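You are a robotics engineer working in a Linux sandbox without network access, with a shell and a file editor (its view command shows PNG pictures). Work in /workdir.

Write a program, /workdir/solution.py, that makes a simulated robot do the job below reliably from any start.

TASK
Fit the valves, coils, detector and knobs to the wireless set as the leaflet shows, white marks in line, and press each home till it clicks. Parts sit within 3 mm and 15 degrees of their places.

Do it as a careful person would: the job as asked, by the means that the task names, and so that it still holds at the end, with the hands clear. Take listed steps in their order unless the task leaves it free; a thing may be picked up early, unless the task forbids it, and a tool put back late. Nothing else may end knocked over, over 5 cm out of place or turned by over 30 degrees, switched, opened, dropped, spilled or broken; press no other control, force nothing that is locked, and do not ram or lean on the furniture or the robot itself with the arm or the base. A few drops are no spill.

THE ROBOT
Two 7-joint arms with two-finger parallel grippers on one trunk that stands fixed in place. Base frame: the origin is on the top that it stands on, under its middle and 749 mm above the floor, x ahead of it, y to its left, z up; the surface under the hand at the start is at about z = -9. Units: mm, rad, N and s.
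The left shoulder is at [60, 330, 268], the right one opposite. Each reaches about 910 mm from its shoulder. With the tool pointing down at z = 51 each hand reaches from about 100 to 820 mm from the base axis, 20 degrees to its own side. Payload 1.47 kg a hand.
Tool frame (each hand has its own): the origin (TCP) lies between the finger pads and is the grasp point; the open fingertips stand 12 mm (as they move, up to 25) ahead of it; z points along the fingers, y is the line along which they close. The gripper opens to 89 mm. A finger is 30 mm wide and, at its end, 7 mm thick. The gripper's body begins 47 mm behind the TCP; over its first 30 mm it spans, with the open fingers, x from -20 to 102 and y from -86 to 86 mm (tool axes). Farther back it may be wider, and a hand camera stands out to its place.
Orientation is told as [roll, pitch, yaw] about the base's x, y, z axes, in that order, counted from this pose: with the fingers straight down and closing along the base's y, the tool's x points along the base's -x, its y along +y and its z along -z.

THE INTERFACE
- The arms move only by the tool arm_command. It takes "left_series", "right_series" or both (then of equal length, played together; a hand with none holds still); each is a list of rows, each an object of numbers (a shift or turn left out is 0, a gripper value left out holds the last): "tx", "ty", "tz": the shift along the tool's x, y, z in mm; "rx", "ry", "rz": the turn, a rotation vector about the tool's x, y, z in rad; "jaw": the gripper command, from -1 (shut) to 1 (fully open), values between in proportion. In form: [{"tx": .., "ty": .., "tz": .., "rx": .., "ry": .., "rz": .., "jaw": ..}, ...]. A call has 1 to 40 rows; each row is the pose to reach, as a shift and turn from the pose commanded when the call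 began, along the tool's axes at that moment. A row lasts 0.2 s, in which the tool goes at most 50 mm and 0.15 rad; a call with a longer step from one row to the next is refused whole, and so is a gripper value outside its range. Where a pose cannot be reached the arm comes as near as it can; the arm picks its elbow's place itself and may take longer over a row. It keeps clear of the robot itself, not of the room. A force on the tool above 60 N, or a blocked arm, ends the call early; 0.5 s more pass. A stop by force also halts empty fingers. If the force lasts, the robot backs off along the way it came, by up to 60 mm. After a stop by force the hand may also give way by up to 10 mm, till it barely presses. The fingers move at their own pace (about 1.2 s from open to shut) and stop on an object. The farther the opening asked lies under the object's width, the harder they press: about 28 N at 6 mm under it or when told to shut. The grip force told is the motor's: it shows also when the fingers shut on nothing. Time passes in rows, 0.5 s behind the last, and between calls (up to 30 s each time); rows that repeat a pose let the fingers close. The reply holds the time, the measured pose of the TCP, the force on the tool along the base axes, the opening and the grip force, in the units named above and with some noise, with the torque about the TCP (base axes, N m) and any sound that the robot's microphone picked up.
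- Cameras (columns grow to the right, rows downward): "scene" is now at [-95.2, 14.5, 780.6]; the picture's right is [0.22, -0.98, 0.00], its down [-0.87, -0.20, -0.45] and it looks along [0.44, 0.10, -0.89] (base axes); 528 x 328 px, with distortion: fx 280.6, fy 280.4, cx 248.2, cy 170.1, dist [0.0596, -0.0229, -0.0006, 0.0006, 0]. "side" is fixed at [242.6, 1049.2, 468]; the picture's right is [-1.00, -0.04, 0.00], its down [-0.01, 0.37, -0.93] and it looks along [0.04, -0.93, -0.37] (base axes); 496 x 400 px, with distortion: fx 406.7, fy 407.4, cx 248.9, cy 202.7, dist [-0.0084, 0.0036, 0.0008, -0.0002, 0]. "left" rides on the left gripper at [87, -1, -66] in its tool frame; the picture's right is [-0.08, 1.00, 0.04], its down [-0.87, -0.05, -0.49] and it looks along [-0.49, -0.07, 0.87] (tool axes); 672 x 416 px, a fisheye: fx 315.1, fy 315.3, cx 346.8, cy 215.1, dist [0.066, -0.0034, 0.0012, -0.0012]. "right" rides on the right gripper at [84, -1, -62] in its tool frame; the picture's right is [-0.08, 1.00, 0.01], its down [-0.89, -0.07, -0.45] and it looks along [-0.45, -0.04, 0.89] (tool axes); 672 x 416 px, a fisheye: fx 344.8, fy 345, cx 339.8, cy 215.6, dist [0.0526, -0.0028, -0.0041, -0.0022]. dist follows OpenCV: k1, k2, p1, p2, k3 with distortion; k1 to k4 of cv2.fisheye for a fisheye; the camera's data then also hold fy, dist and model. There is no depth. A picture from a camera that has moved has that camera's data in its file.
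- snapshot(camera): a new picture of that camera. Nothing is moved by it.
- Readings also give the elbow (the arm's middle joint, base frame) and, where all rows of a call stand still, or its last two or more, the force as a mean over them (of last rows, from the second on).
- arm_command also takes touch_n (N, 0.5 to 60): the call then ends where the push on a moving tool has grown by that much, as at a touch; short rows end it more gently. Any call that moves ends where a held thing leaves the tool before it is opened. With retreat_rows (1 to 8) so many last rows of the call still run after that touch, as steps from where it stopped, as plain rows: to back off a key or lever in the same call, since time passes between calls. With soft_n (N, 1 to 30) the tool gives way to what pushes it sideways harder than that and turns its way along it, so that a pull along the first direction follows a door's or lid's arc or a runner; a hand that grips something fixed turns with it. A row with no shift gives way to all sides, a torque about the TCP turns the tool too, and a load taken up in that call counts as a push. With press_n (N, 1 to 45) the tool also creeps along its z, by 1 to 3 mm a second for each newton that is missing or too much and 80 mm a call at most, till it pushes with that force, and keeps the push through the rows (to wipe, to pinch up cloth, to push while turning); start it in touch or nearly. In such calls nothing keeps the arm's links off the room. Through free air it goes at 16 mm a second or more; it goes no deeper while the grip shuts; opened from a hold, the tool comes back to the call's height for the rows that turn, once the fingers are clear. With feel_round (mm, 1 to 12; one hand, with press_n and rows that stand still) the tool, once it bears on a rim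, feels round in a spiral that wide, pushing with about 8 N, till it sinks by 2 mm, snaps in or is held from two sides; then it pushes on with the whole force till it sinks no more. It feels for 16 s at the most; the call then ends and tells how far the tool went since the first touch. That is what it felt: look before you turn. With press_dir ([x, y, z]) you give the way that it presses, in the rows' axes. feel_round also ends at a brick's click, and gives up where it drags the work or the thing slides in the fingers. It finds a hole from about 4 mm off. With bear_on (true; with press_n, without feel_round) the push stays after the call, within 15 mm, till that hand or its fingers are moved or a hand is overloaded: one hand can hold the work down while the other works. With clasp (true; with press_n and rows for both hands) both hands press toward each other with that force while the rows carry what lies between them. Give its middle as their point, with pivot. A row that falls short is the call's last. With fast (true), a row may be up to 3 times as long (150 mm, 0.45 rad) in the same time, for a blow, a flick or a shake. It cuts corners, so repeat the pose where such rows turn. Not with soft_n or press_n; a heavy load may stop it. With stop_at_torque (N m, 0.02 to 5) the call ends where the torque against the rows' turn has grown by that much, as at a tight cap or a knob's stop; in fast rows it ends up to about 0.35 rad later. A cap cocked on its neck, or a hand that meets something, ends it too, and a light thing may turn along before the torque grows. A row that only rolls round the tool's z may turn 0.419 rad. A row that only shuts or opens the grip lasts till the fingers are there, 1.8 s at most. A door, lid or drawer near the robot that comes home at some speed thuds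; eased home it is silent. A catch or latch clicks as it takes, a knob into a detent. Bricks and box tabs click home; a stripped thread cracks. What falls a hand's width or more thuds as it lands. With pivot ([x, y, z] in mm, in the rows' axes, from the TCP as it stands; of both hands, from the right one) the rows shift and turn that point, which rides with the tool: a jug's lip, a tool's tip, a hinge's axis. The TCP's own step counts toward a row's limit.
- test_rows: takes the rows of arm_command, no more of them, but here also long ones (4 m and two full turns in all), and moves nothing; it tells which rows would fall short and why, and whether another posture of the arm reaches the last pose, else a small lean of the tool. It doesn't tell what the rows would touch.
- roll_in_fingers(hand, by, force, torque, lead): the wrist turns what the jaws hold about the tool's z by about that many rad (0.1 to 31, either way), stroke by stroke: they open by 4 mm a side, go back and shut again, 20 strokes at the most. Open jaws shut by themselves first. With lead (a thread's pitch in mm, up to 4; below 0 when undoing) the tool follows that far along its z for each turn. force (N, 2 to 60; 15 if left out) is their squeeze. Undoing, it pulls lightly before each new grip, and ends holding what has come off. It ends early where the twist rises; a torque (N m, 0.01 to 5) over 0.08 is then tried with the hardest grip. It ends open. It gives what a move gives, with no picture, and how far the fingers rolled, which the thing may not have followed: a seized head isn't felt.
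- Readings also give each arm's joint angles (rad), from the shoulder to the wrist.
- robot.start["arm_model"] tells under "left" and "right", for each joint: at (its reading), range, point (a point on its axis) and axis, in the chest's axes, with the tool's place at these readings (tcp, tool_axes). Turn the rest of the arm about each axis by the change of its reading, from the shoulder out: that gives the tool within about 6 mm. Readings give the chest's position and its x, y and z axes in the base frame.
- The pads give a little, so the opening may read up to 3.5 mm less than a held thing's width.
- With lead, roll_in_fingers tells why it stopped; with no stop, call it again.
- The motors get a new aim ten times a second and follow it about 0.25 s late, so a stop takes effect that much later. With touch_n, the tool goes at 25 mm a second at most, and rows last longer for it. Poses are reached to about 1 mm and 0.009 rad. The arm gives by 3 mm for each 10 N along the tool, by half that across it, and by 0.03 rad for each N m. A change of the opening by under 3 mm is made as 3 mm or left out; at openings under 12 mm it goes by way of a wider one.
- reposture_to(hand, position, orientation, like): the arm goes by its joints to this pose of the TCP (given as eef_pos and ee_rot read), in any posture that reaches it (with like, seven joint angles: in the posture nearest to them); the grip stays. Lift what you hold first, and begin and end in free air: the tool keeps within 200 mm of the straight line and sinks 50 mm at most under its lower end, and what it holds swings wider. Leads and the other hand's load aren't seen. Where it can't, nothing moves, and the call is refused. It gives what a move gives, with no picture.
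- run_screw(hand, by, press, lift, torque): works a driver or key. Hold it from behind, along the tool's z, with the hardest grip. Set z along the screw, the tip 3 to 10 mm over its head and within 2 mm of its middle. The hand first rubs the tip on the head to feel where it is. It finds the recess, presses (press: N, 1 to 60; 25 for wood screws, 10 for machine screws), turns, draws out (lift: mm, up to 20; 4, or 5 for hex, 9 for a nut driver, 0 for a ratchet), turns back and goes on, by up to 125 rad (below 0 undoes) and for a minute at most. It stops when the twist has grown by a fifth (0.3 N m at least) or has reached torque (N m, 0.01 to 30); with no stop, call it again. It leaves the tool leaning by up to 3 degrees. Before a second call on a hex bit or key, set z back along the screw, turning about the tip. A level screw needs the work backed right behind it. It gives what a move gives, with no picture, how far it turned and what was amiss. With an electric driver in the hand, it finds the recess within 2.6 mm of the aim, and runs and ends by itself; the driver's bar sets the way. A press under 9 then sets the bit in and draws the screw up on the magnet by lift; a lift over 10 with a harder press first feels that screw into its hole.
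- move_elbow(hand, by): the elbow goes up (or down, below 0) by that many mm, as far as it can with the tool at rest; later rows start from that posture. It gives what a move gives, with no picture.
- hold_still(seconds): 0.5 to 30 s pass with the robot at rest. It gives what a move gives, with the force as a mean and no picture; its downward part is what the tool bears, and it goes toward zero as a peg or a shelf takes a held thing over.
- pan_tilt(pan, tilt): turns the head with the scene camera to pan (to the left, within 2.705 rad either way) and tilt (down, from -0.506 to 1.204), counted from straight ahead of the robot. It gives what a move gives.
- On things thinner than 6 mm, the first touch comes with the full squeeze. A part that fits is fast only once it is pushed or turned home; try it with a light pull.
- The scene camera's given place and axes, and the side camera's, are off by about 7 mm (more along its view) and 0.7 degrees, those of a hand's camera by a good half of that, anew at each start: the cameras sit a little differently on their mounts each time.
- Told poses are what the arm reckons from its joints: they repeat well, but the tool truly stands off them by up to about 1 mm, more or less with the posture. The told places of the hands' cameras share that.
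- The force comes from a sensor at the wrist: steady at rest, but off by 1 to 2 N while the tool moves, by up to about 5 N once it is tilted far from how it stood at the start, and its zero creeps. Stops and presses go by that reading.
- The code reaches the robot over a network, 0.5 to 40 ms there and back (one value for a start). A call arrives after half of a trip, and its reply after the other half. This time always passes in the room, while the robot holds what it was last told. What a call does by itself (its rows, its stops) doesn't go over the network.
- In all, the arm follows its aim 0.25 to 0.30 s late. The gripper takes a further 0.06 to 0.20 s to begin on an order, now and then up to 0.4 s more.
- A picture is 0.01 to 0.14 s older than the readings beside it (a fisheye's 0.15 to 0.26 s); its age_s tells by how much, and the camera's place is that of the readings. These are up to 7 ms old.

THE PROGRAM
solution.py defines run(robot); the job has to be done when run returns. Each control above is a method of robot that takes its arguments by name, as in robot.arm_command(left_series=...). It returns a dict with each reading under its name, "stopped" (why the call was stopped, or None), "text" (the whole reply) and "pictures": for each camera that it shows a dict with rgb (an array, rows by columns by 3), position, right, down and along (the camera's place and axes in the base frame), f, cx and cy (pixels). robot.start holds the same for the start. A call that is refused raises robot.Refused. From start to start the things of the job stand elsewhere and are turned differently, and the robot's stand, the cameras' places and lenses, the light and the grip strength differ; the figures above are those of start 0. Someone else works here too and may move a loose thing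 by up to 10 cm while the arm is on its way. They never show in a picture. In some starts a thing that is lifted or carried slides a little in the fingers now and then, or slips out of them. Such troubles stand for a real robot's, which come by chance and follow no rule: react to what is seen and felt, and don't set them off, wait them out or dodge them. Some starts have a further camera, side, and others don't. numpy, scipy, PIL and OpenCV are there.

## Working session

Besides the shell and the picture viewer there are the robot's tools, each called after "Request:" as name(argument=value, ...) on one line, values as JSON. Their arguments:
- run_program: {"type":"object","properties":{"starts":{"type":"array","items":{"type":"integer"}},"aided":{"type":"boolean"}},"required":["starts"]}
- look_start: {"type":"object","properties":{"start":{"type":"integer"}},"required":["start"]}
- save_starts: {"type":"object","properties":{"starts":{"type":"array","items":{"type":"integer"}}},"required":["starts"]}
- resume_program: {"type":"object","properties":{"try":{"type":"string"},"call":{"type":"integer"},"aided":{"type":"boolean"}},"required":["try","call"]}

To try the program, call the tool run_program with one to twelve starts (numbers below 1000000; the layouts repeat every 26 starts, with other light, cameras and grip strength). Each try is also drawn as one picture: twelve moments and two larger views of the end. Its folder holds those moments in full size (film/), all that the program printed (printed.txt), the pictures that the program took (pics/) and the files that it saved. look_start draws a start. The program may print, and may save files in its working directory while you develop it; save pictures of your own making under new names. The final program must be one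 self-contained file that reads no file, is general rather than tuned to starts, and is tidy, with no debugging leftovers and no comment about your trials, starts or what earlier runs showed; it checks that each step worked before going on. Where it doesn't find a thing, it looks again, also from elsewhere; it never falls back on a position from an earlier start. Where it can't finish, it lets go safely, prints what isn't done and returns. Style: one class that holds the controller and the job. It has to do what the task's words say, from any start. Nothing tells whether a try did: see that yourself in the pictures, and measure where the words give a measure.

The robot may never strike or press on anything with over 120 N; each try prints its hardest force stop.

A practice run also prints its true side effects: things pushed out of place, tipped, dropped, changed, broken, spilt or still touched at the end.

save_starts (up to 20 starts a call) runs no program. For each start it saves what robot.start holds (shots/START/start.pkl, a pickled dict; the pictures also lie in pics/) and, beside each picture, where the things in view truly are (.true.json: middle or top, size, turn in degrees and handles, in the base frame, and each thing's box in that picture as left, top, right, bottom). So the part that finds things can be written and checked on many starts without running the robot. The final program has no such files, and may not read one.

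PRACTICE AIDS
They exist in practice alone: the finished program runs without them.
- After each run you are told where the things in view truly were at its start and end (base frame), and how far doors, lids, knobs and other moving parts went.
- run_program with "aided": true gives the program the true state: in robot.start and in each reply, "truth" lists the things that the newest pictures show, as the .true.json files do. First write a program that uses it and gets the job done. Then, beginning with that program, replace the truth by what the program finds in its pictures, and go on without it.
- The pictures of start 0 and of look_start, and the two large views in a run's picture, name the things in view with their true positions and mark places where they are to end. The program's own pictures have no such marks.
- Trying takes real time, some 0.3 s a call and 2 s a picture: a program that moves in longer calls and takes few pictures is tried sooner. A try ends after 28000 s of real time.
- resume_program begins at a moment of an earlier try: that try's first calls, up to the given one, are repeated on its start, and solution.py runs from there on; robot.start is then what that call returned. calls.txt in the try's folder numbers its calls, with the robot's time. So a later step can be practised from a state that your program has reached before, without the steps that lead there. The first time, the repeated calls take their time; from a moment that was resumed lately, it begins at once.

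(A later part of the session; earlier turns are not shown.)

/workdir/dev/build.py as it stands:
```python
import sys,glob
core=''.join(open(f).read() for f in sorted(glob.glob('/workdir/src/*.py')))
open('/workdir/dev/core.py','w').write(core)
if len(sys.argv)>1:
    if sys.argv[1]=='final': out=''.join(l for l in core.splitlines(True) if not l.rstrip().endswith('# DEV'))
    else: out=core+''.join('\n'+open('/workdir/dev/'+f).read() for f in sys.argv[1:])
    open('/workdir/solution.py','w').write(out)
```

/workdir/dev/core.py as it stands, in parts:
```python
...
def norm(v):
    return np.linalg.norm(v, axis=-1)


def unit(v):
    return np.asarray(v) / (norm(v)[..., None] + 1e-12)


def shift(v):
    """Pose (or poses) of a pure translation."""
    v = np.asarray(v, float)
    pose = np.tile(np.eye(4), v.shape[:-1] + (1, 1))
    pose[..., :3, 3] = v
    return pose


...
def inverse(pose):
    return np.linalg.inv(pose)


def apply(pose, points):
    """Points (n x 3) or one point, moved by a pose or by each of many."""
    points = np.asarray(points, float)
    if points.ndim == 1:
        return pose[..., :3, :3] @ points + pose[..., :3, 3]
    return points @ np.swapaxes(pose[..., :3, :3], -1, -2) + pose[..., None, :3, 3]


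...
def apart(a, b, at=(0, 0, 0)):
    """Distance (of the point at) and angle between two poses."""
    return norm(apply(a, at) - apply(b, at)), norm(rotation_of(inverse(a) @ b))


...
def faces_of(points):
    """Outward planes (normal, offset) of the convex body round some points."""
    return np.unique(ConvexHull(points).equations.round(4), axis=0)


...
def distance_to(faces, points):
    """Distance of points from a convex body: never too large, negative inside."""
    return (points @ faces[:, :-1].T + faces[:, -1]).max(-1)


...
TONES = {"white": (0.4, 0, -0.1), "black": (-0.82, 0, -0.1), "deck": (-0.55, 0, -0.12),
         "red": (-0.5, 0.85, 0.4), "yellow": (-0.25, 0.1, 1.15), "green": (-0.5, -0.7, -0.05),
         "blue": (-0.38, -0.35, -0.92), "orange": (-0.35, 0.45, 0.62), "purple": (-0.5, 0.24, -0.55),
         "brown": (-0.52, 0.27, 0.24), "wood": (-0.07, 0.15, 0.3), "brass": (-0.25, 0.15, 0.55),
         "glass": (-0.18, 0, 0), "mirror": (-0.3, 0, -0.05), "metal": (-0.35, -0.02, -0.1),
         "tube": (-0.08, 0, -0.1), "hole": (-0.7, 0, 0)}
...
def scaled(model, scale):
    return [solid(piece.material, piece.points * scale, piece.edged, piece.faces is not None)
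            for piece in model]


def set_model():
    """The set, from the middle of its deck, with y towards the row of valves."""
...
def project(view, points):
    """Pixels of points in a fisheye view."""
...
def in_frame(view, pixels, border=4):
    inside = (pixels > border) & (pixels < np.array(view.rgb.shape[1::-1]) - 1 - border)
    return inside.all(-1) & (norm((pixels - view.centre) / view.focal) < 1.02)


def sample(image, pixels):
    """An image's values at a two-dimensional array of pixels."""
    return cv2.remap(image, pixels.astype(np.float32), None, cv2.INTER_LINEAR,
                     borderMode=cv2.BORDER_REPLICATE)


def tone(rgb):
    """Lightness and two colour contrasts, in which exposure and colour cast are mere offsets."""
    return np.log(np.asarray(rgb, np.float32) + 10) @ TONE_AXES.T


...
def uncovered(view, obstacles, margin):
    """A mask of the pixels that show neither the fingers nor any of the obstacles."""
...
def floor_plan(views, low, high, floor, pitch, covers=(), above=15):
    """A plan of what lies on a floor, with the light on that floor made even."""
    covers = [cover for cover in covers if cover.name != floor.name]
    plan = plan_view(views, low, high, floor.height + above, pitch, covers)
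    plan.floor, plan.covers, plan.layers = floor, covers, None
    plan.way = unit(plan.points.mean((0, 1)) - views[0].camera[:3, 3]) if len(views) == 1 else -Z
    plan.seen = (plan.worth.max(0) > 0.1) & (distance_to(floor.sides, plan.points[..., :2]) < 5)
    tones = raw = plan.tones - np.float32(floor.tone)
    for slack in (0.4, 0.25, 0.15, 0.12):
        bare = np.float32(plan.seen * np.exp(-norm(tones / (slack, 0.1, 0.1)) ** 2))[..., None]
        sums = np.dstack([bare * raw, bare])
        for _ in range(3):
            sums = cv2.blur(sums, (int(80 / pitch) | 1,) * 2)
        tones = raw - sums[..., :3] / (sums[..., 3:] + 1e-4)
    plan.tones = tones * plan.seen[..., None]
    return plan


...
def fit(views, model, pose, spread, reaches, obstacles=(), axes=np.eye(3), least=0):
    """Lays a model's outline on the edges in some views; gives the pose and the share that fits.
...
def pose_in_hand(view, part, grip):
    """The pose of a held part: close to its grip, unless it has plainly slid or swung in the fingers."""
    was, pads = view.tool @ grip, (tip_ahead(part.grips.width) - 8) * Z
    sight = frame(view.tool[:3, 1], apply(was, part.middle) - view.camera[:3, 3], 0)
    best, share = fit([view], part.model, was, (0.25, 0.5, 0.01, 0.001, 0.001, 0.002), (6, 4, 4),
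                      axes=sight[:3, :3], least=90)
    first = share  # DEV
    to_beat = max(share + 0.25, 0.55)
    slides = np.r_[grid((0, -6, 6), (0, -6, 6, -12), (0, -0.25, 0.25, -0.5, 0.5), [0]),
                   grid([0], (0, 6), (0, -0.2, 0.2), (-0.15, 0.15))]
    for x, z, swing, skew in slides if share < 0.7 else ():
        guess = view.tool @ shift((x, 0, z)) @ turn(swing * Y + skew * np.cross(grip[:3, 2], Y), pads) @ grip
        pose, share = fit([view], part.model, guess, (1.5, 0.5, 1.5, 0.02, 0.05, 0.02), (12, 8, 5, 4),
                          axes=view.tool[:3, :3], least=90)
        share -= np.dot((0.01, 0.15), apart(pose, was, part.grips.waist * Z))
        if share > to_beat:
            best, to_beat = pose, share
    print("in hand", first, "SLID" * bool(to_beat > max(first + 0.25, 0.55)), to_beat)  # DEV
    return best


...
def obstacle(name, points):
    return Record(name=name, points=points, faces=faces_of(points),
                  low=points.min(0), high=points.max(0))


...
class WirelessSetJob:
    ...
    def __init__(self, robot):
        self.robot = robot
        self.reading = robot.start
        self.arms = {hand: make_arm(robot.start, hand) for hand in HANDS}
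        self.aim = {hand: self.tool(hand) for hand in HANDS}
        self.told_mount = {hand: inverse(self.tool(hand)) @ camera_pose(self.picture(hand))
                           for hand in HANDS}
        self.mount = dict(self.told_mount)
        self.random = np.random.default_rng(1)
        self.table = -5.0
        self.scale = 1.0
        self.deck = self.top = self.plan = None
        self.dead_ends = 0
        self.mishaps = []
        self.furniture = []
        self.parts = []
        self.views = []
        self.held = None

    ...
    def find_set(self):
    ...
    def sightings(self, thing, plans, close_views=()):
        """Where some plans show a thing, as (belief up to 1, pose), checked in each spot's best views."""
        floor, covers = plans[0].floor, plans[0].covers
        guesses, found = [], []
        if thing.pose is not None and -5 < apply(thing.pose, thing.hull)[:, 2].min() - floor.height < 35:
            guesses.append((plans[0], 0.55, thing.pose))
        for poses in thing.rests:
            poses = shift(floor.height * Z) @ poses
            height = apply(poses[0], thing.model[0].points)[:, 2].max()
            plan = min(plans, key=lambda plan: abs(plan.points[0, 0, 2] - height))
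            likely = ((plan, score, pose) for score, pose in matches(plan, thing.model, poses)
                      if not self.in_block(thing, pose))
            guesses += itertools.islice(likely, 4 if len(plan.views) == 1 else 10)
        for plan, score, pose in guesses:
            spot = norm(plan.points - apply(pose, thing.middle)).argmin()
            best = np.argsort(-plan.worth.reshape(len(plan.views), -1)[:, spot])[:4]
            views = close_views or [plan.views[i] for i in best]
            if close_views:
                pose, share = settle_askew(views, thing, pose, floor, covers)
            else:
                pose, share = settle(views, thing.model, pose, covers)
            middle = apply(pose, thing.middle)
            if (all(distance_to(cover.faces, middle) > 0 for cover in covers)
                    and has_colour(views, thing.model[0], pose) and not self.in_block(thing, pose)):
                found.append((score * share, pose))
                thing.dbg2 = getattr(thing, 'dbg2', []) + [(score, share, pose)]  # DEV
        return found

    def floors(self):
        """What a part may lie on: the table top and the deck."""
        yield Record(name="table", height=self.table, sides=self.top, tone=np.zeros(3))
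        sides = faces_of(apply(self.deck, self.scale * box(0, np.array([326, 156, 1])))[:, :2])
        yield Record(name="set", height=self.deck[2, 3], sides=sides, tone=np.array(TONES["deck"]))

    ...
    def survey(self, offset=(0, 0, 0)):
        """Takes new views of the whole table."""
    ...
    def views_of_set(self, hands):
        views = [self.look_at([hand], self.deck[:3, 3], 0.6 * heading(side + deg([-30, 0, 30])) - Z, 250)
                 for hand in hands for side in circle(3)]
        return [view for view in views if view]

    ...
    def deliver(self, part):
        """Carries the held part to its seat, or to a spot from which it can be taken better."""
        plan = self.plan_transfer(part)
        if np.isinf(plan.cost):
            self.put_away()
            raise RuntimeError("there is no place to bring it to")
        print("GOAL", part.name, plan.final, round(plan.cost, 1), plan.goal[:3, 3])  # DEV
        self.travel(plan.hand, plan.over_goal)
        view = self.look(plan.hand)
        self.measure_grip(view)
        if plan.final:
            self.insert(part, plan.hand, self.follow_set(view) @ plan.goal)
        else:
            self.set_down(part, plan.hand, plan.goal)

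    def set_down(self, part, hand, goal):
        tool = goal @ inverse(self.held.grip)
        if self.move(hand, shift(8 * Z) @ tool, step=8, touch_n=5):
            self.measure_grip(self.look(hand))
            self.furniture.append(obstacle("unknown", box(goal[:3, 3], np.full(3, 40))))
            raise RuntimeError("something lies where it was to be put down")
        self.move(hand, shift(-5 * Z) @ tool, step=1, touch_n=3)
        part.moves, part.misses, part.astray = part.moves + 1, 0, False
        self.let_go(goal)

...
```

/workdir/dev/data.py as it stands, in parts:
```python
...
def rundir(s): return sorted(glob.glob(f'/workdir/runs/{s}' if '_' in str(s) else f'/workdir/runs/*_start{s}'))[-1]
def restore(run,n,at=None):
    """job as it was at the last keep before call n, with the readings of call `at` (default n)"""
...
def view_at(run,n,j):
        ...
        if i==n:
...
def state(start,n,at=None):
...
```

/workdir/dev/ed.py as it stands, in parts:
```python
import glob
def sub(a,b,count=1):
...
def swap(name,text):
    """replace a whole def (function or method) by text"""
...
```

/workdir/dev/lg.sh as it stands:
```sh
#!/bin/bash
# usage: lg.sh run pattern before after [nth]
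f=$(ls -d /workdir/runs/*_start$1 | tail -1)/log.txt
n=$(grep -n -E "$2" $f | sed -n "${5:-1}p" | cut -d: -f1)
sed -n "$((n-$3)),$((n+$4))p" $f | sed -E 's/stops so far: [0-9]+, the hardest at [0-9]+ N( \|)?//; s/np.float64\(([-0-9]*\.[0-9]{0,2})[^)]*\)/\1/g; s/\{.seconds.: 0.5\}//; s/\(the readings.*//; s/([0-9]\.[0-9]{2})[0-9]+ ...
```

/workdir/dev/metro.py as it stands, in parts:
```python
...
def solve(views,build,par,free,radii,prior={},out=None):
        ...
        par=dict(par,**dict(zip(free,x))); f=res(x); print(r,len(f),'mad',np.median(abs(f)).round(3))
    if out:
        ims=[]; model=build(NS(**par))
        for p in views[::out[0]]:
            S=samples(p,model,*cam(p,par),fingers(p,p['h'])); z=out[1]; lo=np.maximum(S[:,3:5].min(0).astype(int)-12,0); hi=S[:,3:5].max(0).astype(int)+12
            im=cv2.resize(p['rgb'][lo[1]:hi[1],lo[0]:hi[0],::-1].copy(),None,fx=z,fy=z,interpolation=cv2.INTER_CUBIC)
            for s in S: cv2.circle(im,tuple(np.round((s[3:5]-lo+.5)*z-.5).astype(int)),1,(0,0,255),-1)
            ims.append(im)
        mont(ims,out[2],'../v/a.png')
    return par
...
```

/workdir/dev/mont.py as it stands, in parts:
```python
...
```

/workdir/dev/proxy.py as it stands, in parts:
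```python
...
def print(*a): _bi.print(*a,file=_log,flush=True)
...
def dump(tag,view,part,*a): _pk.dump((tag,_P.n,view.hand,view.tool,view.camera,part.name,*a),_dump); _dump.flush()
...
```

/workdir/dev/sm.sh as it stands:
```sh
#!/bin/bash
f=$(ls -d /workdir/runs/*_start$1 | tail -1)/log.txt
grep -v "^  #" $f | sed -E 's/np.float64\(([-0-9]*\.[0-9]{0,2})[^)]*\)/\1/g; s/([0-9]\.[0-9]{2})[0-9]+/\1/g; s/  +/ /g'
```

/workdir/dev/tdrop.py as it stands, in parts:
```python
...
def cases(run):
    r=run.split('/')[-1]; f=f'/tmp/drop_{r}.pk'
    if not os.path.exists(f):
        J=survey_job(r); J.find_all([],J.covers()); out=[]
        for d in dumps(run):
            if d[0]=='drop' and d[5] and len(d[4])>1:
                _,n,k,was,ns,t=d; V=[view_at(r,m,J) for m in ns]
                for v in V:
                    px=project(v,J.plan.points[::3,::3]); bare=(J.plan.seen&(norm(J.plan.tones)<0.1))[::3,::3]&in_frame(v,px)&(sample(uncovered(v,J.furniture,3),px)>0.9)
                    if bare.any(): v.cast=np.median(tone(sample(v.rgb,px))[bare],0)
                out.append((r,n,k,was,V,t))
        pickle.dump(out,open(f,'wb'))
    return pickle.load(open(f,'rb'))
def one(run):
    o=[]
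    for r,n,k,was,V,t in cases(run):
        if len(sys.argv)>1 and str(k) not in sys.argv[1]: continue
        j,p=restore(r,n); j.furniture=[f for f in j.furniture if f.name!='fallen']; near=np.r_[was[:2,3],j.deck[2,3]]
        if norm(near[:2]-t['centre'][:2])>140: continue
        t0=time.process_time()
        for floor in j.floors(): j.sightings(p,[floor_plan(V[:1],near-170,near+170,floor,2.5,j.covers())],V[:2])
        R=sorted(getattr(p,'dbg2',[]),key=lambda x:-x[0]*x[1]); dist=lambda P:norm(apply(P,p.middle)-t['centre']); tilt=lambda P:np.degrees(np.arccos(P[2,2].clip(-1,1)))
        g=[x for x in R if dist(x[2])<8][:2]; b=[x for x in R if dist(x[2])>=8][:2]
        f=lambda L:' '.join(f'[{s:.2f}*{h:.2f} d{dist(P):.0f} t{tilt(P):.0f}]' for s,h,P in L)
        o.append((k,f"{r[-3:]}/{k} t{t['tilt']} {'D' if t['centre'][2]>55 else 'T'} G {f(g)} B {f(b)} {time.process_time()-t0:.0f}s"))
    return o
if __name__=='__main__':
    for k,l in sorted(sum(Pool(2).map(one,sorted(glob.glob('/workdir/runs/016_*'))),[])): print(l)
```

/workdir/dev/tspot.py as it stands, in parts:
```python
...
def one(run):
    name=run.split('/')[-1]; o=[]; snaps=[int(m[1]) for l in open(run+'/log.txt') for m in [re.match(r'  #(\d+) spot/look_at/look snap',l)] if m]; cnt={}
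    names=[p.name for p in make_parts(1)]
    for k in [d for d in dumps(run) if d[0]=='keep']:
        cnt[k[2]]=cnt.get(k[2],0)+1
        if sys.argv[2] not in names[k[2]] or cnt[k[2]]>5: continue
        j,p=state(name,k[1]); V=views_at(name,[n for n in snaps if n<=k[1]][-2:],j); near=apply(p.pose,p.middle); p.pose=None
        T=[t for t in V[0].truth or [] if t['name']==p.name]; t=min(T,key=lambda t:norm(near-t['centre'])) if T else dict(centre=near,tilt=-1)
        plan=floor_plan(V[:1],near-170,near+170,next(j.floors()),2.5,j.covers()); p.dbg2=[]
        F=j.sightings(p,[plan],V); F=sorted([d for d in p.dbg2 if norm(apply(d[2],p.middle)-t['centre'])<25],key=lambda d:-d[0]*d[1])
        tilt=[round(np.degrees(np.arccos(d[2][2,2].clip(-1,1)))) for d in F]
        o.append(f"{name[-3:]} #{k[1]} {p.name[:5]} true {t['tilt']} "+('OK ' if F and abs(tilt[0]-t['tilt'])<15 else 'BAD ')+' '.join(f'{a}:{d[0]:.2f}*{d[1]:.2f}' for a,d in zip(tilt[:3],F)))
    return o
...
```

```bash
cd /workdir/dev; python3 - <<'E'
from ed import *
swap('.follow_set','''    def fit_set(self, views):
        """The deck's pose as some views show it past the held part, and the share that fits."""
        covers = [thing for thing in self.covers() if thing.name != "set"]
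        covers += [obstacle("load", apply(view.tool @ self.held.grip, self.held.part.hull)) for view in views]
        model = scaled(set_model(), self.scale)
        found = [fit(views, model, self.deck, (far, far, 0.05, 1e-5, 1e-5, far / 250), reaches, covers, least=50)
                 for far, reaches in ((3, (5, 3, 2)), (9, (27, 18, 18, 12, 12, 8, 5, 3, 2)))]
        return max(found, key=lambda pair: pair[1])

    def follow_set(self, view):
        """Measures how the set has shifted; if the view leaves that in doubt, looks at it from all round."""
        before, (deck, share) = self.deck, self.fit_set([view])
        in_doubt = not self.set_checked and share < (0.62 if apart(deck, before)[0] > 2.5 else 0.45)
        if in_doubt:
            deck, share = self.fit_set(self.views_of_set([view.hand]) or [view])
            self.set_checked = True
        if share > 0.62:
            self.deck = deck
        elif in_doubt:
            self.survey()
            self.find_set()
        print("deck", share, (deck - before)[:3, 3], "DOUBT" * bool(in_doubt))  # DEV
        change = self.deck @ inverse(before)
        self.furniture = [obstacle("set", apply(change, thing.points)) if thing.name == "set" else thing
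                          for thing in self.furniture]
        for part in self.parts:
            if part.fitted:
                part.pose = change @ part.pose
        if in_doubt:
            raise RuntimeError("the set had to be measured anew")
        return change
''')
sub('''        self.dead_ends = 0
        self.mishaps''','''        self.set_checked = False
        self.dead_ends = 0
        self.mishaps''')
sub('''        tool = goal @ inverse(self.held.grip)
        left =''','''        tool, self.set_checked = goal @ inverse(self.held.grip), False
        left =''')
sub("to_beat = max(share + 0.25, 0.55)","to_beat = max(share + 0.25, 0.7 if part.name == \"tuning knob\" else 0.6)")
sub("max(first + 0.25, 0.55)), to_beat","max(first + 0.25, 0.7 if part.name == 'tuning knob' else 0.6)), to_beat")
E
python3 build.py; ./sm.sh 417 | grep -n -E "TROUBLE|LOST|spot crystal" | head -20; W=150 ./lg.sh 417 "TROUBLE" 3 30 | grep -E "snap|TROUBLE|spot|swing"
```

```text
1:spot crystal detector [(0.66, 1, 0.0), (0.48, 1, 0.0), (0.14, 22, 1.0)]
7:TROUBLE tuning knob it is no longer where it was
8:spot crystal detector [(0.61, 1, -0.0), (0.41, 1, -0.0), (0.08, 29, 1.0)]
10:spot crystal detector [(0.7, 1, -0.0), (0.48, 1, -0.0), (0.06, 30, 1.0)]
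67:spot crystal detector [(0.61, 1, -0.0), (0.44, 1, -0.0), (0.22, 12, 0.92)]
75:TROUBLE crystal detector it slipped out of the fingers
76:spot crystal detector [(0.1, 18, 0.98), (0.05, 61, -0.0), (-0.02, 45, 1.0)]
77:spot crystal detector [(0.1, 6, 1.0), (0.09, 26, 0.0), (0.04, 16, 1.0)]
78:spot crystal detector [(0.16, 17, 0.95), (0.06, 53, -0.0), (0.01, 42, 1.0)]
79:spot crystal detector [(0.07, 1, 0.0), (0.07, 7, -0.0), (0.03, 25, 1.0)]
80:spot crystal detector [(0.04, 4, 0.0), (-0.15, 114, 1.0), (-0.16, 135, 0.0)]
81:spot crystal detector [(0.02, 1, 0.0), (-0.06, 63, 1.0), (-0.1, 78, 1.0)]
82:spot crystal detector [(0.01, 76, 1.0), (0.01, 6, 0.0), (0.0, 79, -0.0)]
83:spot crystal detector [(0.02, 2, 0.0), (-0.01, 82, 1.0), (-0.06, 78, 1.0)]
84:spot crystal detector [(0.07, 74, 0.98), (0.03, 3, -0.0), (-0.01, 74, -0.0)]
85:LOST crystal detector LookupError('it is nowhere to be seen')
108:TROUBLE orange coil it slipped out of the fingers
309:spot crystal detector [(0.07, 63, 0.96), (0.02, 4, 0.0), (0.01, 80, 0.93)]
310:spot crystal detector [(0.03, 4, 0.0), (-0.02, 66, -0.0), (-0.03, 76, 1.0)]
311:spot crystal detector [(0.04, 3, 0.0), (0.02, 64, 1.0), (-0.0, 93, -0.0)]
  #103 next_step/take/look snap left
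TROUBLE tuning knob it is no longer where it was
  #105 travel/<genexpr>/swing l t179.7 p[293.0, 503.9, 122.9] F[-0.2, 0.3, 0.3] w36.7 g0.2  
  #106 spot/look_at/look l t180.7 p[293.3, 503.8, 122.7] F[-0.2, 0.2, 0.3] w36.7 g0.1  
  #107 spot/look_at/look snap left
  #108 travel/<genexpr>/swing l t183.3 p[362.4, 479.2, 119.5] F[0.5, 0.0, -0.2] w36.7 g0.0  
  #109 spot/look_at/look l t184.3 p[362.5, 479.3, 119.5] F[0.4, 0.1, -0.2] w36.7 g0.0  
  #110 spot/look_at/look snap left
spot crystal detector [(0.61, 1, -0.0), (0.41, 1, -0.0), (0.08, 29, 1.0)]
spot tuning knob [(0.01, 72, -1.0), (0.0, 0, 1.0), (-0.0, 72, -0.34)]
  #111 travel/<genexpr>/swing l t192.4 p[369.6, 461.4, 233.8] F[0.3, 0.2, 0.2] w36.7 g0.1   cpu 6.2
  #112 spot/look_at/look l t193.4 p[369.5, 461.4, 233.7] F[0.2, 0.3, 0.1] w36.7 g0.0  
  #113 spot/look_at/look snap left
  #114 travel/<genexpr>/swing l t194.9 p[327.2, 605.7, 210.4] F[-0.1, 0.6, 0.3] w36.7 g0.2  
  #115 spot/look_at/look l t196.0 p[327.7, 605.4, 210.5] F[0.0, 0.4, 0.5] w36.7 g0.1  
  #116 spot/look_at/look snap left
spot crystal detector [(0.7, 1, -0.0), (0.48, 1, -0.0), (0.06, 30, 1.0)]
spot tuning knob [(0.31, 90, 1.0), (0.13, 75, -0.34), (0.12, 80, -1.0)]
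  #117 travel/<genexpr>/swing l t202.9 p[330.5, 647.6, 101.0] F[0.3, 0.2, 0.3] w36.7 g0.2   cpu 5.9
  #118 spot/look_at/look l t204.0 p[330.6, 647.4, 101.3] F[0.0, 0.5, 0.3] w36.7 g0.0  
  #119 spot/look_at/look snap left
  #120 travel/<genexpr>/swing l t205.5 p[389.1, 616.0, 114.3] F[0.3, 0.1, 0.2] w36.7 g0.0  
  #121 spot/look_at/look l t206.5 p[388.8, 616.2, 114.2] F[0.2, 0.1, 0.1] w36.7 g0.1  
  #122 spot/look_at/look snap left
spot tuning knob [(0.68, 0, 1.0), (0.4, 0, 1.0), (0.22, 9, -1.0)]
  #124 travel/<genexpr>/swing l t214.2 p[350.8, 575.9, 85.3] F[-0.1, 0.3, 0.2] w36.7 g0.1  
```

```bash
cd /workdir/dev; W=150 ./lg.sh 417 "TROUBLE crystal" 3 100 | grep -E "spot.*snap|TROUBLE|^spot"; cat > tmp.py <<'E'
from data import *
import re
L=open(rundir(417)+'/log.txt').read(); L=L[L.index('TROUBLE crystal'):L.index('LOST')]
ns=[int(x) for x in re.findall(r'#(\d+) spot/look_at/look snap',L)]
j,p=state(417,ns[0]); ims=[]
for n in ns[:6]:
    v=view_at(417,n,j); t=[t for t in v.truth if t['name']==p.name]; print(t[0] if t else None)
    u=project(v,np.array([236,133,75.])).astype(int); im=np.clip(v.rgb,0,255).astype(np.uint8)[...,::-1]
    im=cv2.copyMakeBorder(im,100,100,100,100,cv2.BORDER_CONSTANT)[u[1]+20:u[1]+180,u[0]:u[0]+200]; ims.append(cv2.resize(im,None,fx=2.2,fy=2.2,interpolation=cv2.INTER_CUBIC))
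cv2.imwrite('../v/a.png',np.vstack([np.hstack(ims[:3]),np.hstack(ims[3:])]))
E
OMP_NUM_THREADS=1 python3 tmp.py | head -1
```

```text
TROUBLE crystal detector it slipped out of the fingers
  #347 spot/look_at/look snap left
  #350 spot/look_at/look snap left
spot crystal detector [(0.1, 18, 0.98), (0.05, 61, -0.0), (-0.02, 45, 1.0)]
  #353 spot/look_at/look snap left
  #356 spot/look_at/look snap left
spot crystal detector [(0.1, 6, 1.0), (0.09, 26, 0.0), (0.04, 16, 1.0)]
  #359 spot/look_at/look snap left
  #362 spot/look_at/look snap left
spot crystal detector [(0.16, 17, 0.95), (0.06, 53, -0.0), (0.01, 42, 1.0)]
  #365 spot/look_at/look snap left
  #369 spot/look_at/look snap left
spot crystal detector [(0.07, 1, 0.0), (0.07, 7, -0.0), (0.03, 25, 1.0)]
  #426 spot/look_at/look snap left
  #429 spot/look_at/look snap left
spot crystal detector [(0.04, 4, 0.0), (-0.15, 114, 1.0), (-0.16, 135, 0.0)]
  #435 spot/look_at/look snap left
{'name': 'crystal detector', 'centre': [235.0, 137.0, 75.0], 'size': [51.0, 18.0, 46.0], 'yaw': -72.0, 'tilt': 101, 'foot_top_z': [61.0, 89.0]}
```

View /workdir/v/a.png

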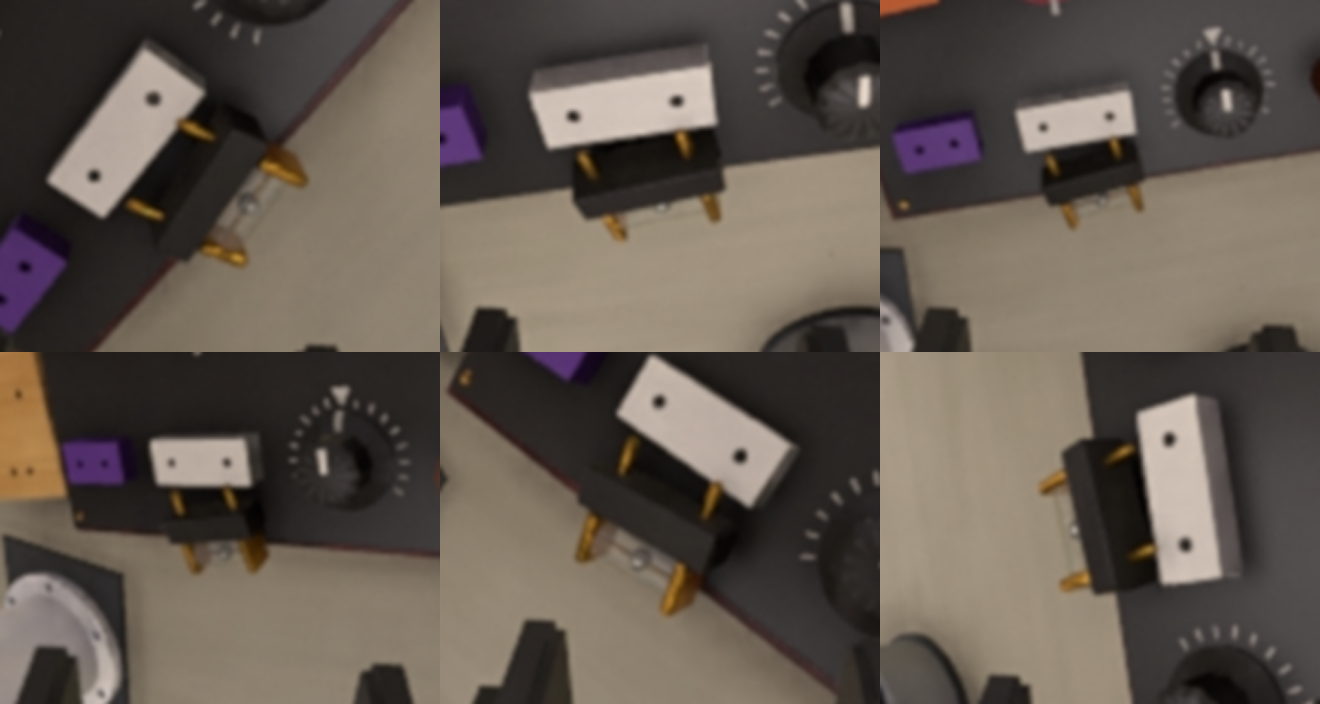

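```bash
cd /workdir/dev; ls /tmp/drop_* 2>/dev/null | wc -l; time OMP_NUM_THREADS=1 python3 tdrop.py 2>&1 | grep -v " T G" | cut -c1-150
```

```text
8
157/0 t21 D G  B [0.39*0.27 d135 t114] [0.50*0.20 d46 t0] 4s
158/0 t0 D G [0.45*0.57 d1 t0] B [0.22*0.71 d166 t0] [0.45*0.30 d137 t90] 6s
161/0 t0 D G  B [0.50*0.85 d201 t0] [0.49*0.59 d189 t174] 7s
165/0 t0 D G [0.55*0.47 d1 t0] B [0.49*0.45 d137 t160] [0.56*0.39 d137 t110] 8s
170/0 t0 D G  B [0.49*0.43 d183 t128] [0.40*0.46 d187 t17] 6s
171/0 t0 D G  B [0.60*0.50 d167 t151] [0.53*0.45 d132 t165] 7s
176/0 t23 D G [0.51*0.36 d6 t15] B [0.28*0.28 d125 t161] [0.49*0.16 d188 t0] 4s
178/0 t110 D G  B [0.43*0.37 d144 t128] [0.52*0.30 d108 t110] 6s
157/1 t0 D G  B [0.52*0.50 d139 t130] [0.43*0.32 d160 t22] 6s
161/1 t24 D G  B [0.46*0.36 d199 t0] [0.47*0.25 d195 t180] 8s
165/1 t22 D G  B [0.50*0.52 d147 t180] [0.53*0.47 d175 t110] 8s
170/1 t21 D G  B [0.54*0.44 d105 t110] [0.46*0.49 d104 t157] 7s
171/1 t0 D G [0.45*0.51 d2 t0] B [0.61*0.40 d139 t110] [0.52*0.45 d205 t179] 8s
178/1 t0 D G [0.56*0.31 d3 t0] [0.43*0.12 d8 t110] B [0.49*0.37 d150 t110] [0.42*0.43 d155 t152] 6s
157/2 t90 D G [0.87*0.83 d1 t90] [0.83*0.62 d2 t0] B [0.50*0.60 d122 t1] [0.56*0.43 d161 t17] 3s
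161/2 t0 D G [0.90*0.73 d3 t0] [0.88*0.47 d3 t90] B [0.54*0.57 d210 t24] [0.54*0.50 d217 t90] 3s
165/2 t87 D G [0.86*0.76 d1 t90] [0.85*0.68 d1 t0] B [0.53*0.47 d109 t0] [0.52*0.42 d107 t90] 3s
170/2 t90 D G [0.85*0.81 d1 t90] [0.83*0.54 d1 t0] B [0.59*0.44 d66 t0] [0.33*0.45 d177 t90] 3s
176/2 t0 D G [0.86*0.81 d1 t0] [0.85*0.52 d2 t90] B [0.49*0.36 d149 t0] [0.54*0.24 d181 t0] 3s
178/2 t0 D G [0.91*0.81 d0 t0] [0.91*0.61 d6 t101] B [0.50*0.41 d143 t23] [0.50*0.40 d144 t105] 3s
158/3 t90 D G [0.74*0.55 d3 t90] B [0.53*0.49 d153 t90] [0.75*0.34 d24 t0] 6s
161/3 t90 D G [0.82*0.56 d2 t90] B [0.74*0.35 d26 t0] [0.60*0.34 d128 t4] 4s
165/3 t105 D G  B [0.53*0.37 d141 t90] [0.61*0.27 d71 t15] 6s
176/3 t90 D G [0.77*0.61 d0 t90] B [0.83*0.33 d33 t18] [0.67*0.23 d184 t0] 5s
178/3 t86 D G  B [0.53*0.25 d50 t5] [0.61*0.18 d143 t72] 6s
158/4 t85 D G  B [0.64*0.51 d13 t84] [0.84*0.34 d38 t0] 4s
158/5 t0 D G [0.86*0.75 d5 t19] B [0.76*0.43 d18 t15] [0.59*0.19 d140 t0] 7s
170/5 t91 D G  B [0.88*0.55 d18 t91] [0.77*0.14 d31 t0] 8s
176/5 t85 D G  B [0.81*0.46 d12 t88] [0.76*0.28 d53 t0] 7s
157/6 t87 D G [0.80*0.66 d1 t87] B [0.77*0.49 d37 t7] [0.73*0.40 d52 t87] 6s
158/6 t7 D G  B [0.59*0.48 d173 t13] [0.67*0.35 d63 t0] 5s
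171/6 t0 D G  B [0.56*0.45 d114 t19] [0.74*0.29 d73 t0] 6s
176/6 t81 D G [0.88*0.61 d1 t79] B [0.82*0.53 d52 t99] [0.84*0.31 d44 t87] 5s
178/6 t90 D G [0.88*0.66 d2 t93] B [0.61*0.50 d197 t0] [0.82*0.34 d32 t0] 6s
158/7 t87 D G [0.89*0.83 d1 t87] B [0.87*0.62 d42 t10] [0.64*0.69 d126 t8] 3s
165/7 t87 D G [0.90*0.75 d1 t87] B [0.91*0.58 d36 t10] [0.87*0.49 d36 t75] 5s
170/7 t87 D G [0.90*0.73 d1 t87] B [0.92*0.45 d47 t1] [0.67*0.54 d92 t10] 3s
178/7 t87 D G [0.95*0.64 d1 t87] B [0.83*0.43 d55 t87] [0.94*0.30 d37 t0] 4s
157/8 t89 D G [0.84*0.74 d1 t90] B [0.76*0.52 d36 t8] [0.44*0.67 d55 t87] 3s
176/8 t89 D G [0.84*0.70 d1 t89] B [0.76*0.40 d36 t15] [0.69*0.21 d43 t87] 3s
170/9 t16 D G  B [0.73*0.33 d21 t14] [0.61*0.26 d51 t87] 2s
real	3m10.578s
user	5m24.511s
sys	0m6.235s
```

```bash
cd /workdir/runs; python3 - <<'E'
import glob,re
n=0
for r in sorted(glob.glob('0[12]*_start*')):
    if r<'017': continue
    try: L=open(r+'/log.txt').read().splitlines()
    except: continue
    n+=1
    for i,l in enumerate(L):
        if l.startswith('TROUBLE') and 'slipped' in l:
            name=' '.join(l.split()[1:3])
            prev=[x for x in L[:i] if x.startswith('  #') and ' w' in x]
            # first call at which width dropped
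            k=len(prev)-1
            g=lambda x:float(re.search(r' g([-0-9.]+)',x).group(1))
            while k>0 and g(prev[k-1])<3 : k-=1
            nxt=next((x for x in L[i+1:] if x.startswith(('PLAN','LOST'))),'')
            m=re.search(r'\[([^\]]*)\]',nxt)
            print(r,name,'|',prev[k].split()[1][:22],re.search(r'p\[[^\]]*\]',prev[k]).group(0),'|',nxt[:4],m.group(1).split()[-1] if m else '')
print(n)
E
```

```text
017_start190 crystal detector | rise/move/follow p[515.1, 507.4, 221.3] | PLAN 4.51
017_start192 blue valve | rise/move/follow p[708.2, -290.5, 125.4] | PLAN 9.46
017_start192 blue valve | rise/move/follow p[684.1, -291.9, 206.8] | PLAN 9.46
017_start195 tuning knob | rise/move/follow p[443.9, 289.8, 83.2] | PLAN -5.46
017_start199 purple coil | rise/move/follow p[31.6, 104.3, 81.6] | PLAN 6.34
017_start199 purple coil | rise/move/follow p[348.2, 287.3, 340.3] | PLAN 87.74
017_start199 purple coil | rise/move/follow p[358.4, 305.4, 89.9] | PLAN 6.34
017_start199 green valve | rise/move/follow p[632.5, -287.4, 80.8] | PLAN 12.5
021_start236 green valve | rise/move/follow p[433.1, 134.4, 88.6] | PLAN 12.16
021_start257 purple coil | rise/move/follow p[507.8, 132.4, 79.5] | PLAN 3.95
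023_start270 orange coil | rise/move/follow p[559.3, 103.3, 72.4] | PLAN 4.19
023_start270 orange coil | rise/move/follow p[449.8, 36.2, 68.5] | PLAN 4.2
023_start270 yellow valve | rise/move/follow p[462.2, 15.0, 81.4] | PLAN 9.94
023_start282 yellow valve | rise/move/follow p[249.2, -535.6, 78.7] | PLAN 8.98
023_start296 red valve | rise/move/follow p[790.0, -180.4, 83.1] | PLAN 10.01
024_start290 tuning knob | rise/move/follow p[256.2, 547.1, 90.4] | PLAN -0.02
024_start290 crystal detector | rise/move/follow p[492.8, -80.1, 161.7] | PLAN 8.88
025_start354 crystal detector | set_down/move/follow p[395.9, 472.9, 59.1] | PLAN 1.06
025_start358 yellow valve | rise/move/follow p[538.7, -266.9, 117.6] | PLAN -3.8
025_start358 blue valve | rise/move/follow p[227.7, -124.6, 125.3] | PLAN -3.81
026_start407 crystal detector | rise/move/follow p[79.5, -191.2, 71.1] | PLAN 5.96
026_start407 crystal detector | rise/move/follow p[369.5, 282.8, 210.0] | PLAN 5.95
027_start417 crystal detector | travel/move/follow p[285.0, 149.3, 184.9] | LOST 
027_start417 orange coil | rise/move/follow p[396.8, 381.0, 66.1] | PLAN 6.11
027_start420 yellow valve | rise/move/follow p[185.6, -143.0, 88.3] | PLAN 15.33
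027_start421 yellow valve | rise/move/follow p[419.2, 69.8, 211.1] | PLAN 13.66
90
```

```bash
cd /workdir/dev; cp -r ../src /tmp/src_before_deck; cat > tdeck.py <<'E'
from data import *
import tdrop,re
def extra(start,name,frm,to):
    r=rundir(start).split('/')[-1]; f=f'/tmp/drop_{r}.pk'
    if not os.path.exists(f):
        L=open(rundir(start)+'/log.txt').read(); L=L[L.index(frm):]; L=L[:L.index(to)] if to else L
        ns=[int(x) for x in re.findall(r'#(\d+) spot/look_at/look snap',L)][:6]; J,p=state(start,ns[0]); out=[]
        for a in range(0,len(ns)-1,2):
            V=[view_at(r,m,J) for m in ns[a:a+2]]
            for v in V:
                px=project(v,J.plan.points[::3,::3]); bare=(J.plan.seen&(norm(J.plan.tones)<0.1))[::3,::3]&in_frame(v,px)&(sample(uncovered(v,J.furniture,3),px)>0.9)
                if bare.any(): v.cast=np.median(tone(sample(v.rgb,px))[bare],0)
            t=[t for t in V[0].truth if t['name']==name][0]
            out.append((r,ns[a],[q.name for q in J.parts].index(name),shift(np.add(t['centre'],(15,10,0))),V,t))
        pickle.dump(out,open(f,'wb'))
    return rundir(start)
def one(run):
    o=[]
    for r,n,k,was,V,t in tdrop.cases(run):
        if len(sys.argv)>1 and str(k) not in sys.argv[1] or t['centre'][2]<55: continue
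        j,p=restore(r,n); j.furniture=[f for f in j.furniture if f.name!='fallen']; near=np.r_[was[:2,3],j.deck[2,3]]
        if norm(near[:2]-t['centre'][:2])>140: continue
        t0=time.process_time(); p.pose=None
        floor=list(j.floors())[1]; j.sightings(p,[floor_plan(V[:1],near-170,near+170,floor,2.5,j.covers())],V[:2])
        R=sorted(getattr(p,'dbg2',[]),key=lambda x:-x[0]*x[1]); dist=lambda P:norm(apply(P,p.middle)-t['centre']); tilt=lambda P:np.degrees(np.arccos(P[2,2].clip(-1,1)))
        g=[x for x in R if dist(x[2])<8][:1]; b=[x for x in R if dist(x[2])>=8][:1]
        f=lambda L:' '.join(f'{s:.2f}*{h:.2f} d{dist(P):.0f} t{tilt(P):.0f}' for s,h,P in L)
        ok=bool(g) and g[0] is R[0] and g[0][0]*g[0][1]>.21
        o.append((k,f"{'+' if ok else '-'} {r[-3:]}/{k} t{t['tilt']} G {f(g)} B {f(b)}",ok))
    return o
if __name__=='__main__':
    R=sorted(glob.glob('/workdir/runs/016_*'))+[extra(417,'crystal detector','TROUBLE crystal','LOST'),extra(427,'purple coil','no longer where',None)]
    A=sorted(sum(Pool(2).map(one,R),[]))
    for k,l,ok in A:
        if not ok or k in(0,1,3): print(l)
    print(sum(a[2] for a in A),len(A))
E
OMP_NUM_THREADS=1 python3 tdeck.py > /tmp/d0.txt 2>&1
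python3 - <<'E'
from ed import *
sub('''    plan.seen = (plan.worth.max(0) > 0.1) & (distance_to(floor.sides, plan.points[..., :2]) < 5)
    tones = raw = plan.tones - np.float32(floor.tone)
''','''    overhang = 5 + 25 * (bool(floor.pattern) & (norm(plan.tones) > 0.35))
    plan.seen = (plan.worth.max(0) > 0.1) & (distance_to(floor.sides, plan.points[..., :2]) < overhang)
    tones = raw = plan.tones - np.float32(floor.tone)
    for material, points in floor.pattern:
        rays = points - views[0].camera[:3, 3]
        flat = points + rays * (floor.height + above - points[:, 2:]) / rays[:, 2:]
        alike = raw @ unit(TONES[material] - floor.tone) > 0.8 * norm(raw)
        plan.seen &= ~(alike & (distance_to(faces_of(flat[:, :2]), plan.points[..., :2]) < 3))
''')
sub("sides=self.top, tone=np.zeros(3))","sides=self.top, tone=np.zeros(3), pattern=[])")
sub('''sides=sides, tone=np.array(TONES["deck"]))''','''sides=sides, tone=np.array(TONES["deck"]),
                     pattern=[(piece.material, apply(self.deck, self.scale * piece.points)) for piece in set_model()[1:]])''')
E
python3 build.py; OMP_NUM_THREADS=1 python3 tdeck.py > /tmp/d1.txt 2>&1; paste <(cut -c1-62 /tmp/d0.txt | awk '{printf "%-62s\n",$0}') /tmp/d1.txt
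```

```text
+ 158/0 t0 G 0.45*0.57 d1 t0 B 0.34*0.35 d158 t161            	+ 158/0 t0 G 0.48*0.57 d1 t0 B 0.52*0.26 d212 t18
+ 165/0 t0 G 0.55*0.47 d1 t0 B 0.49*0.29 d29 t135             	+ 165/0 t0 G 0.51*0.47 d1 t0 B 0.36*0.46 d202 t125
- 157/0 t21 G  B 0.39*0.27 d135 t114                          	- 157/0 t21 G  B 0.48*0.21 d46 t120
- 161/0 t0 G  B 0.42*0.19 d143 t128                           	- 161/0 t0 G  B 0.49*0.36 d130 t157
- 170/0 t0 G  B 0.59*0.23 d25 t0                              	- 170/0 t0 G  B 0.42*0.34 d100 t161
- 171/0 t0 G  B 0.53*0.15 d161 t0                             	- 171/0 t0 G  B 0.62*0.15 d161 t0
- 176/0 t23 G 0.51*0.36 d6 t15 B 0.28*0.28 d125 t161          	- 176/0 t23 G  B 0.58*0.18 d115 t0
- 178/0 t110 G  B 0.60*0.13 d200 t0                           	- 178/0 t110 G  B 0.60*0.15 d143 t0
+ 171/1 t0 G 0.45*0.51 d2 t0 B 0.39*0.37 d10 t102             	+ 171/1 t0 G 0.51*0.51 d2 t0 B 0.40*0.37 d10 t102
- 157/1 t0 G  B 0.52*0.50 d139 t130                           	+ 178/1 t0 G 0.61*0.35 d3 t0 B 0.37*0.41 d153 t180
- 161/1 t24 G  B 0.36*0.21 d130 t180                          	- 157/1 t0 G  B 0.46*0.25 d8 t0
- 165/1 t22 G  B 0.51*0.22 d128 t0                            	- 161/1 t24 G  B 0.38*0.35 d164 t171
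- 170/1 t21 G  B 0.37*0.53 d155 t180                          	- 165/1 t22 G  B 0.72*0.19 d145 t0
- 178/1 t0 G 0.56*0.31 d3 t0 B 0.68*0.13 d172 t0              	- 170/1 t21 G  B 0.39*0.53 d155 t180
+ 158/3 t90 G 0.74*0.55 d3 t90 B 0.75*0.34 d24 t0             	+ 158/3 t90 G 0.73*0.55 d3 t90 B 0.77*0.35 d24 t0
+ 161/3 t90 G 0.82*0.56 d2 t90 B 0.74*0.35 d26 t0             	+ 161/3 t90 G 0.81*0.56 d2 t90 B 0.79*0.35 d26 t0
+ 176/3 t90 G 0.77*0.61 d0 t90 B 0.83*0.33 d33 t18            	+ 176/3 t90 G 0.81*0.61 d0 t90 B 0.88*0.33 d33 t18
- 165/3 t105 G  B 0.61*0.27 d71 t15                           	+ 417/3 t101 G 0.62*0.80 d1 t102 B 0.65*0.31 d67 t113
- 178/3 t86 G  B 0.53*0.25 d50 t5                             	- 165/3 t105 G  B 0.61*0.27 d71 t15
- 417/3 t101 G  B 0.58*0.26 d210 t0                           	- 178/3 t86 G  B 0.62*0.17 d141 t73
- 417/3 t101 G  B 0.62*0.23 d25 t90                           	- 417/3 t101 G  B 0.60*0.42 d163 t92
- 417/3 t101 G  B 0.64*0.29 d80 t14                           	- 417/3 t101 G  B 0.68*0.23 d25 t90
- 158/4 t85 G  B 0.64*0.51 d13 t84                            	- 427/4 t102 G  B 0.80*0.35 d23 t91
- 427/4 t102 G  B 0.82*0.22 d44 t0                            	- 427/4 t102 G  B 0.80*0.37 d23 t91
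- 427/4 t102 G  B 0.82*0.38 d42 t0                            	- 158/5 t0 G  B 0.56*0.48 d22 t15
- 427/4 t102 G  B 0.85*0.39 d61 t6                            	- 170/5 t91 G  B 0.89*0.53 d16 t90
- 170/5 t91 G  B 0.88*0.55 d18 t91                            	- 176/5 t85 G  B 0.84*0.55 d22 t94
- 176/5 t85 G  B 0.81*0.46 d12 t88                            	- 158/6 t7 G  B 0.75*0.31 d102 t19
- 158/6 t7 G  B 0.67*0.35 d63 t0                              	- 171/6 t0 G  B 0.37*0.15 d125 t0
- 171/6 t0 G  B 0.74*0.29 d73 t0                              	- 176/6 t81 G  B 0.47*0.31 d95 t16
- 170/9 t16 G  B 0.73*0.33 d21 t14                            	- 178/6 t90 G  B 0.57*0.58 d223 t87
22 47                                                         	- 176/8 t89 G  B 0.55*0.39 d27 t20
	- 170/9 t16 G  B 
	22 47
```

```bash
cd /workdir/dev; cp -r ../src /tmp/src_explain; cp /tmp/src_before_deck/* ../src/; python3 - <<'E'
from ed import *
sub('''        for poses in thing.rests:
            poses = shift''','''        for poses in thing.rests if floor.name == "table" else [g for ps in thing.rests for g in np.array_split(ps, min(len(ps), 8))]:
            poses = shift''')
sub("4 if len(plan.views) == 1 else 10)","2 if floor.name == 'set' else 4 if len(plan.views) == 1 else 10)")
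E
python3 build.py; time OMP_NUM_THREADS=1 python3 tdeck.py 3456789 > /tmp/d2.txt 2>&1; cat /tmp/d2.txt
```

```text
multiprocessing.pool.RemoteTraceback: 
"""
Traceback (most recent call last):
  File "/workdir/dev/tdeck.py", line 24, in one
    floor=list(j.floors())[1]; j.sightings(p,[floor_plan(V[:1],near-170,near+170,floor,2.5,j.covers())],V[:2])
               ^^^^^^^^
AttributeError: 'WirelessSetJob' object has no attribute 'floors'
"""

The above exception was the direct cause of the following exception:

Traceback (most recent call last):
  File "/workdir/dev/tdeck.py", line 33, in <module>
    A=sorted(sum(Pool(2).map(one,R),[]))
                 ~~~~~~~~~~~^^^^^^^
AttributeError: 'WirelessSetJob' object has no attribute 'floors'cp: -r not specified; omitting directory '/tmp/src_before_deck/src'
Traceback (most recent call last):
  File "<stdin>", line 5, in <module>
  File "/workdir/dev/ed.py", line 5, in sub
    assert n==count or (count==0 and n),(n,a)
           ^^^^^^^^^^^^^^^^^^^^^^^^^^^^
AssertionError: (0, '4 if len(plan.views) == 1 else 10)')

real	0m2.216s
user	0m2.650s
sys	0m0.801s
```

```bash
cd /workdir/dev; ls -l /tmp/src_before_deck /tmp/src_before_deck/src ../src | cut -c23-; ls /tmp/src_explain
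```

```text
nt  4105 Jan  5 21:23 a_geometry.py
nt  9337 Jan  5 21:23 b1_things.py
nt 19352 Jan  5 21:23 b2_vision.py
nt  7412 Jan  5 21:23 c_arm.py
nt   434 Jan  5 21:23 d_const.py
nt 14850 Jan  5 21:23 e_motion.py
nt 14509 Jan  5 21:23 f_look.py
nt  6842 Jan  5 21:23 g_plan.py
nt 12632 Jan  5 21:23 h_job.py



nt  4105 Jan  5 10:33 a_geometry.py
nt  9337 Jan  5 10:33 b1_things.py
nt 19352 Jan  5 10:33 b2_vision.py
nt  7412 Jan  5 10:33 c_arm.py
nt   434 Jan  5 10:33 d_const.py
nt 14850 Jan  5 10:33 e_motion.py
nt 14408 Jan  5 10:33 f_look.py
nt  6842 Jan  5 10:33 g_plan.py
nt 12632 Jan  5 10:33 h_job.py
nt  4096 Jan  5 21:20 src

rc:

nt  4105 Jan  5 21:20 a_geometry.py
nt 10507 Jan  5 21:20 b1_things.py
nt 22552 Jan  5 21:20 b2_vision.py
nt  7775 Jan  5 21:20 c_arm.py
nt   434 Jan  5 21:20 d_const.py
nt 16181 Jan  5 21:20 e_motion.py
nt 17207 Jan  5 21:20 f_look.py
nt  8739 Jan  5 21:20 g_plan.py
nt 14831 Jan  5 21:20 h_job.py
a_geometry.py
b1_things.py
b2_vision.py
c_arm.py
d_const.py
e_motion.py
f_look.py
g_plan.py
h_job.py
```

```bash
cd /workdir/dev; mkdir -p /workdir/bak && cp -r /tmp/src_before_deck/src /workdir/bak/s1 && cp /workdir/bak/s1/*.py ../src/ && diff -r ../src /tmp/src_explain | grep -c '^[<>]'; grep -c "def fit_set" ../src/f_look.py; python3 - <<'E'
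from ed import *
sub('''        for poses in thing.rests:
            poses = shift''','''        for poses in thing.rests if floor.name == "table" else [g for ps in thing.rests for g in np.array_split(ps, min(len(ps), 8))]:
            poses = shift''')
sub("4 if len(plan.views) == 1 else 10)","2 if floor.name == 'set' else 4 if len(plan.views) == 1 else 10)")
E
python3 build.py; time OMP_NUM_THREADS=1 python3 tdeck.py 3456789 > /tmp/d2.txt 2>&1; cat /tmp/d2.txt
```

```text
13
1
+ 158/3 t90 G 0.74*0.55 d3 t90 B 0.75*0.34 d24 t0
+ 161/3 t90 G 0.82*0.56 d2 t90 B 0.74*0.35 d26 t0
+ 176/3 t90 G 0.77*0.61 d0 t90 B 0.83*0.33 d33 t18
- 165/3 t105 G  B 0.45*0.38 d49 t70
- 178/3 t86 G  B 0.57*0.19 d84 t78
- 417/3 t101 G  B 0.58*0.26 d210 t0
- 417/3 t101 G  B 0.59*0.31 d141 t25
- 417/3 t101 G  B 0.62*0.23 d25 t90
- 427/4 t102 G 0.39*0.64 d1 t91 B 0.82*0.38 d42 t0
- 427/4 t102 G 0.44*0.58 d1 t91 B 0.85*0.39 d61 t6
- 158/6 t7 G  B 0.67*0.35 d63 t0
- 171/6 t0 G  B 0.74*0.29 d73 t0
- 170/9 t16 G  B 0.73*0.33 d21 t14
17 27
real	2m25.389s
user	4m25.101s
sys	0m2.896s
```

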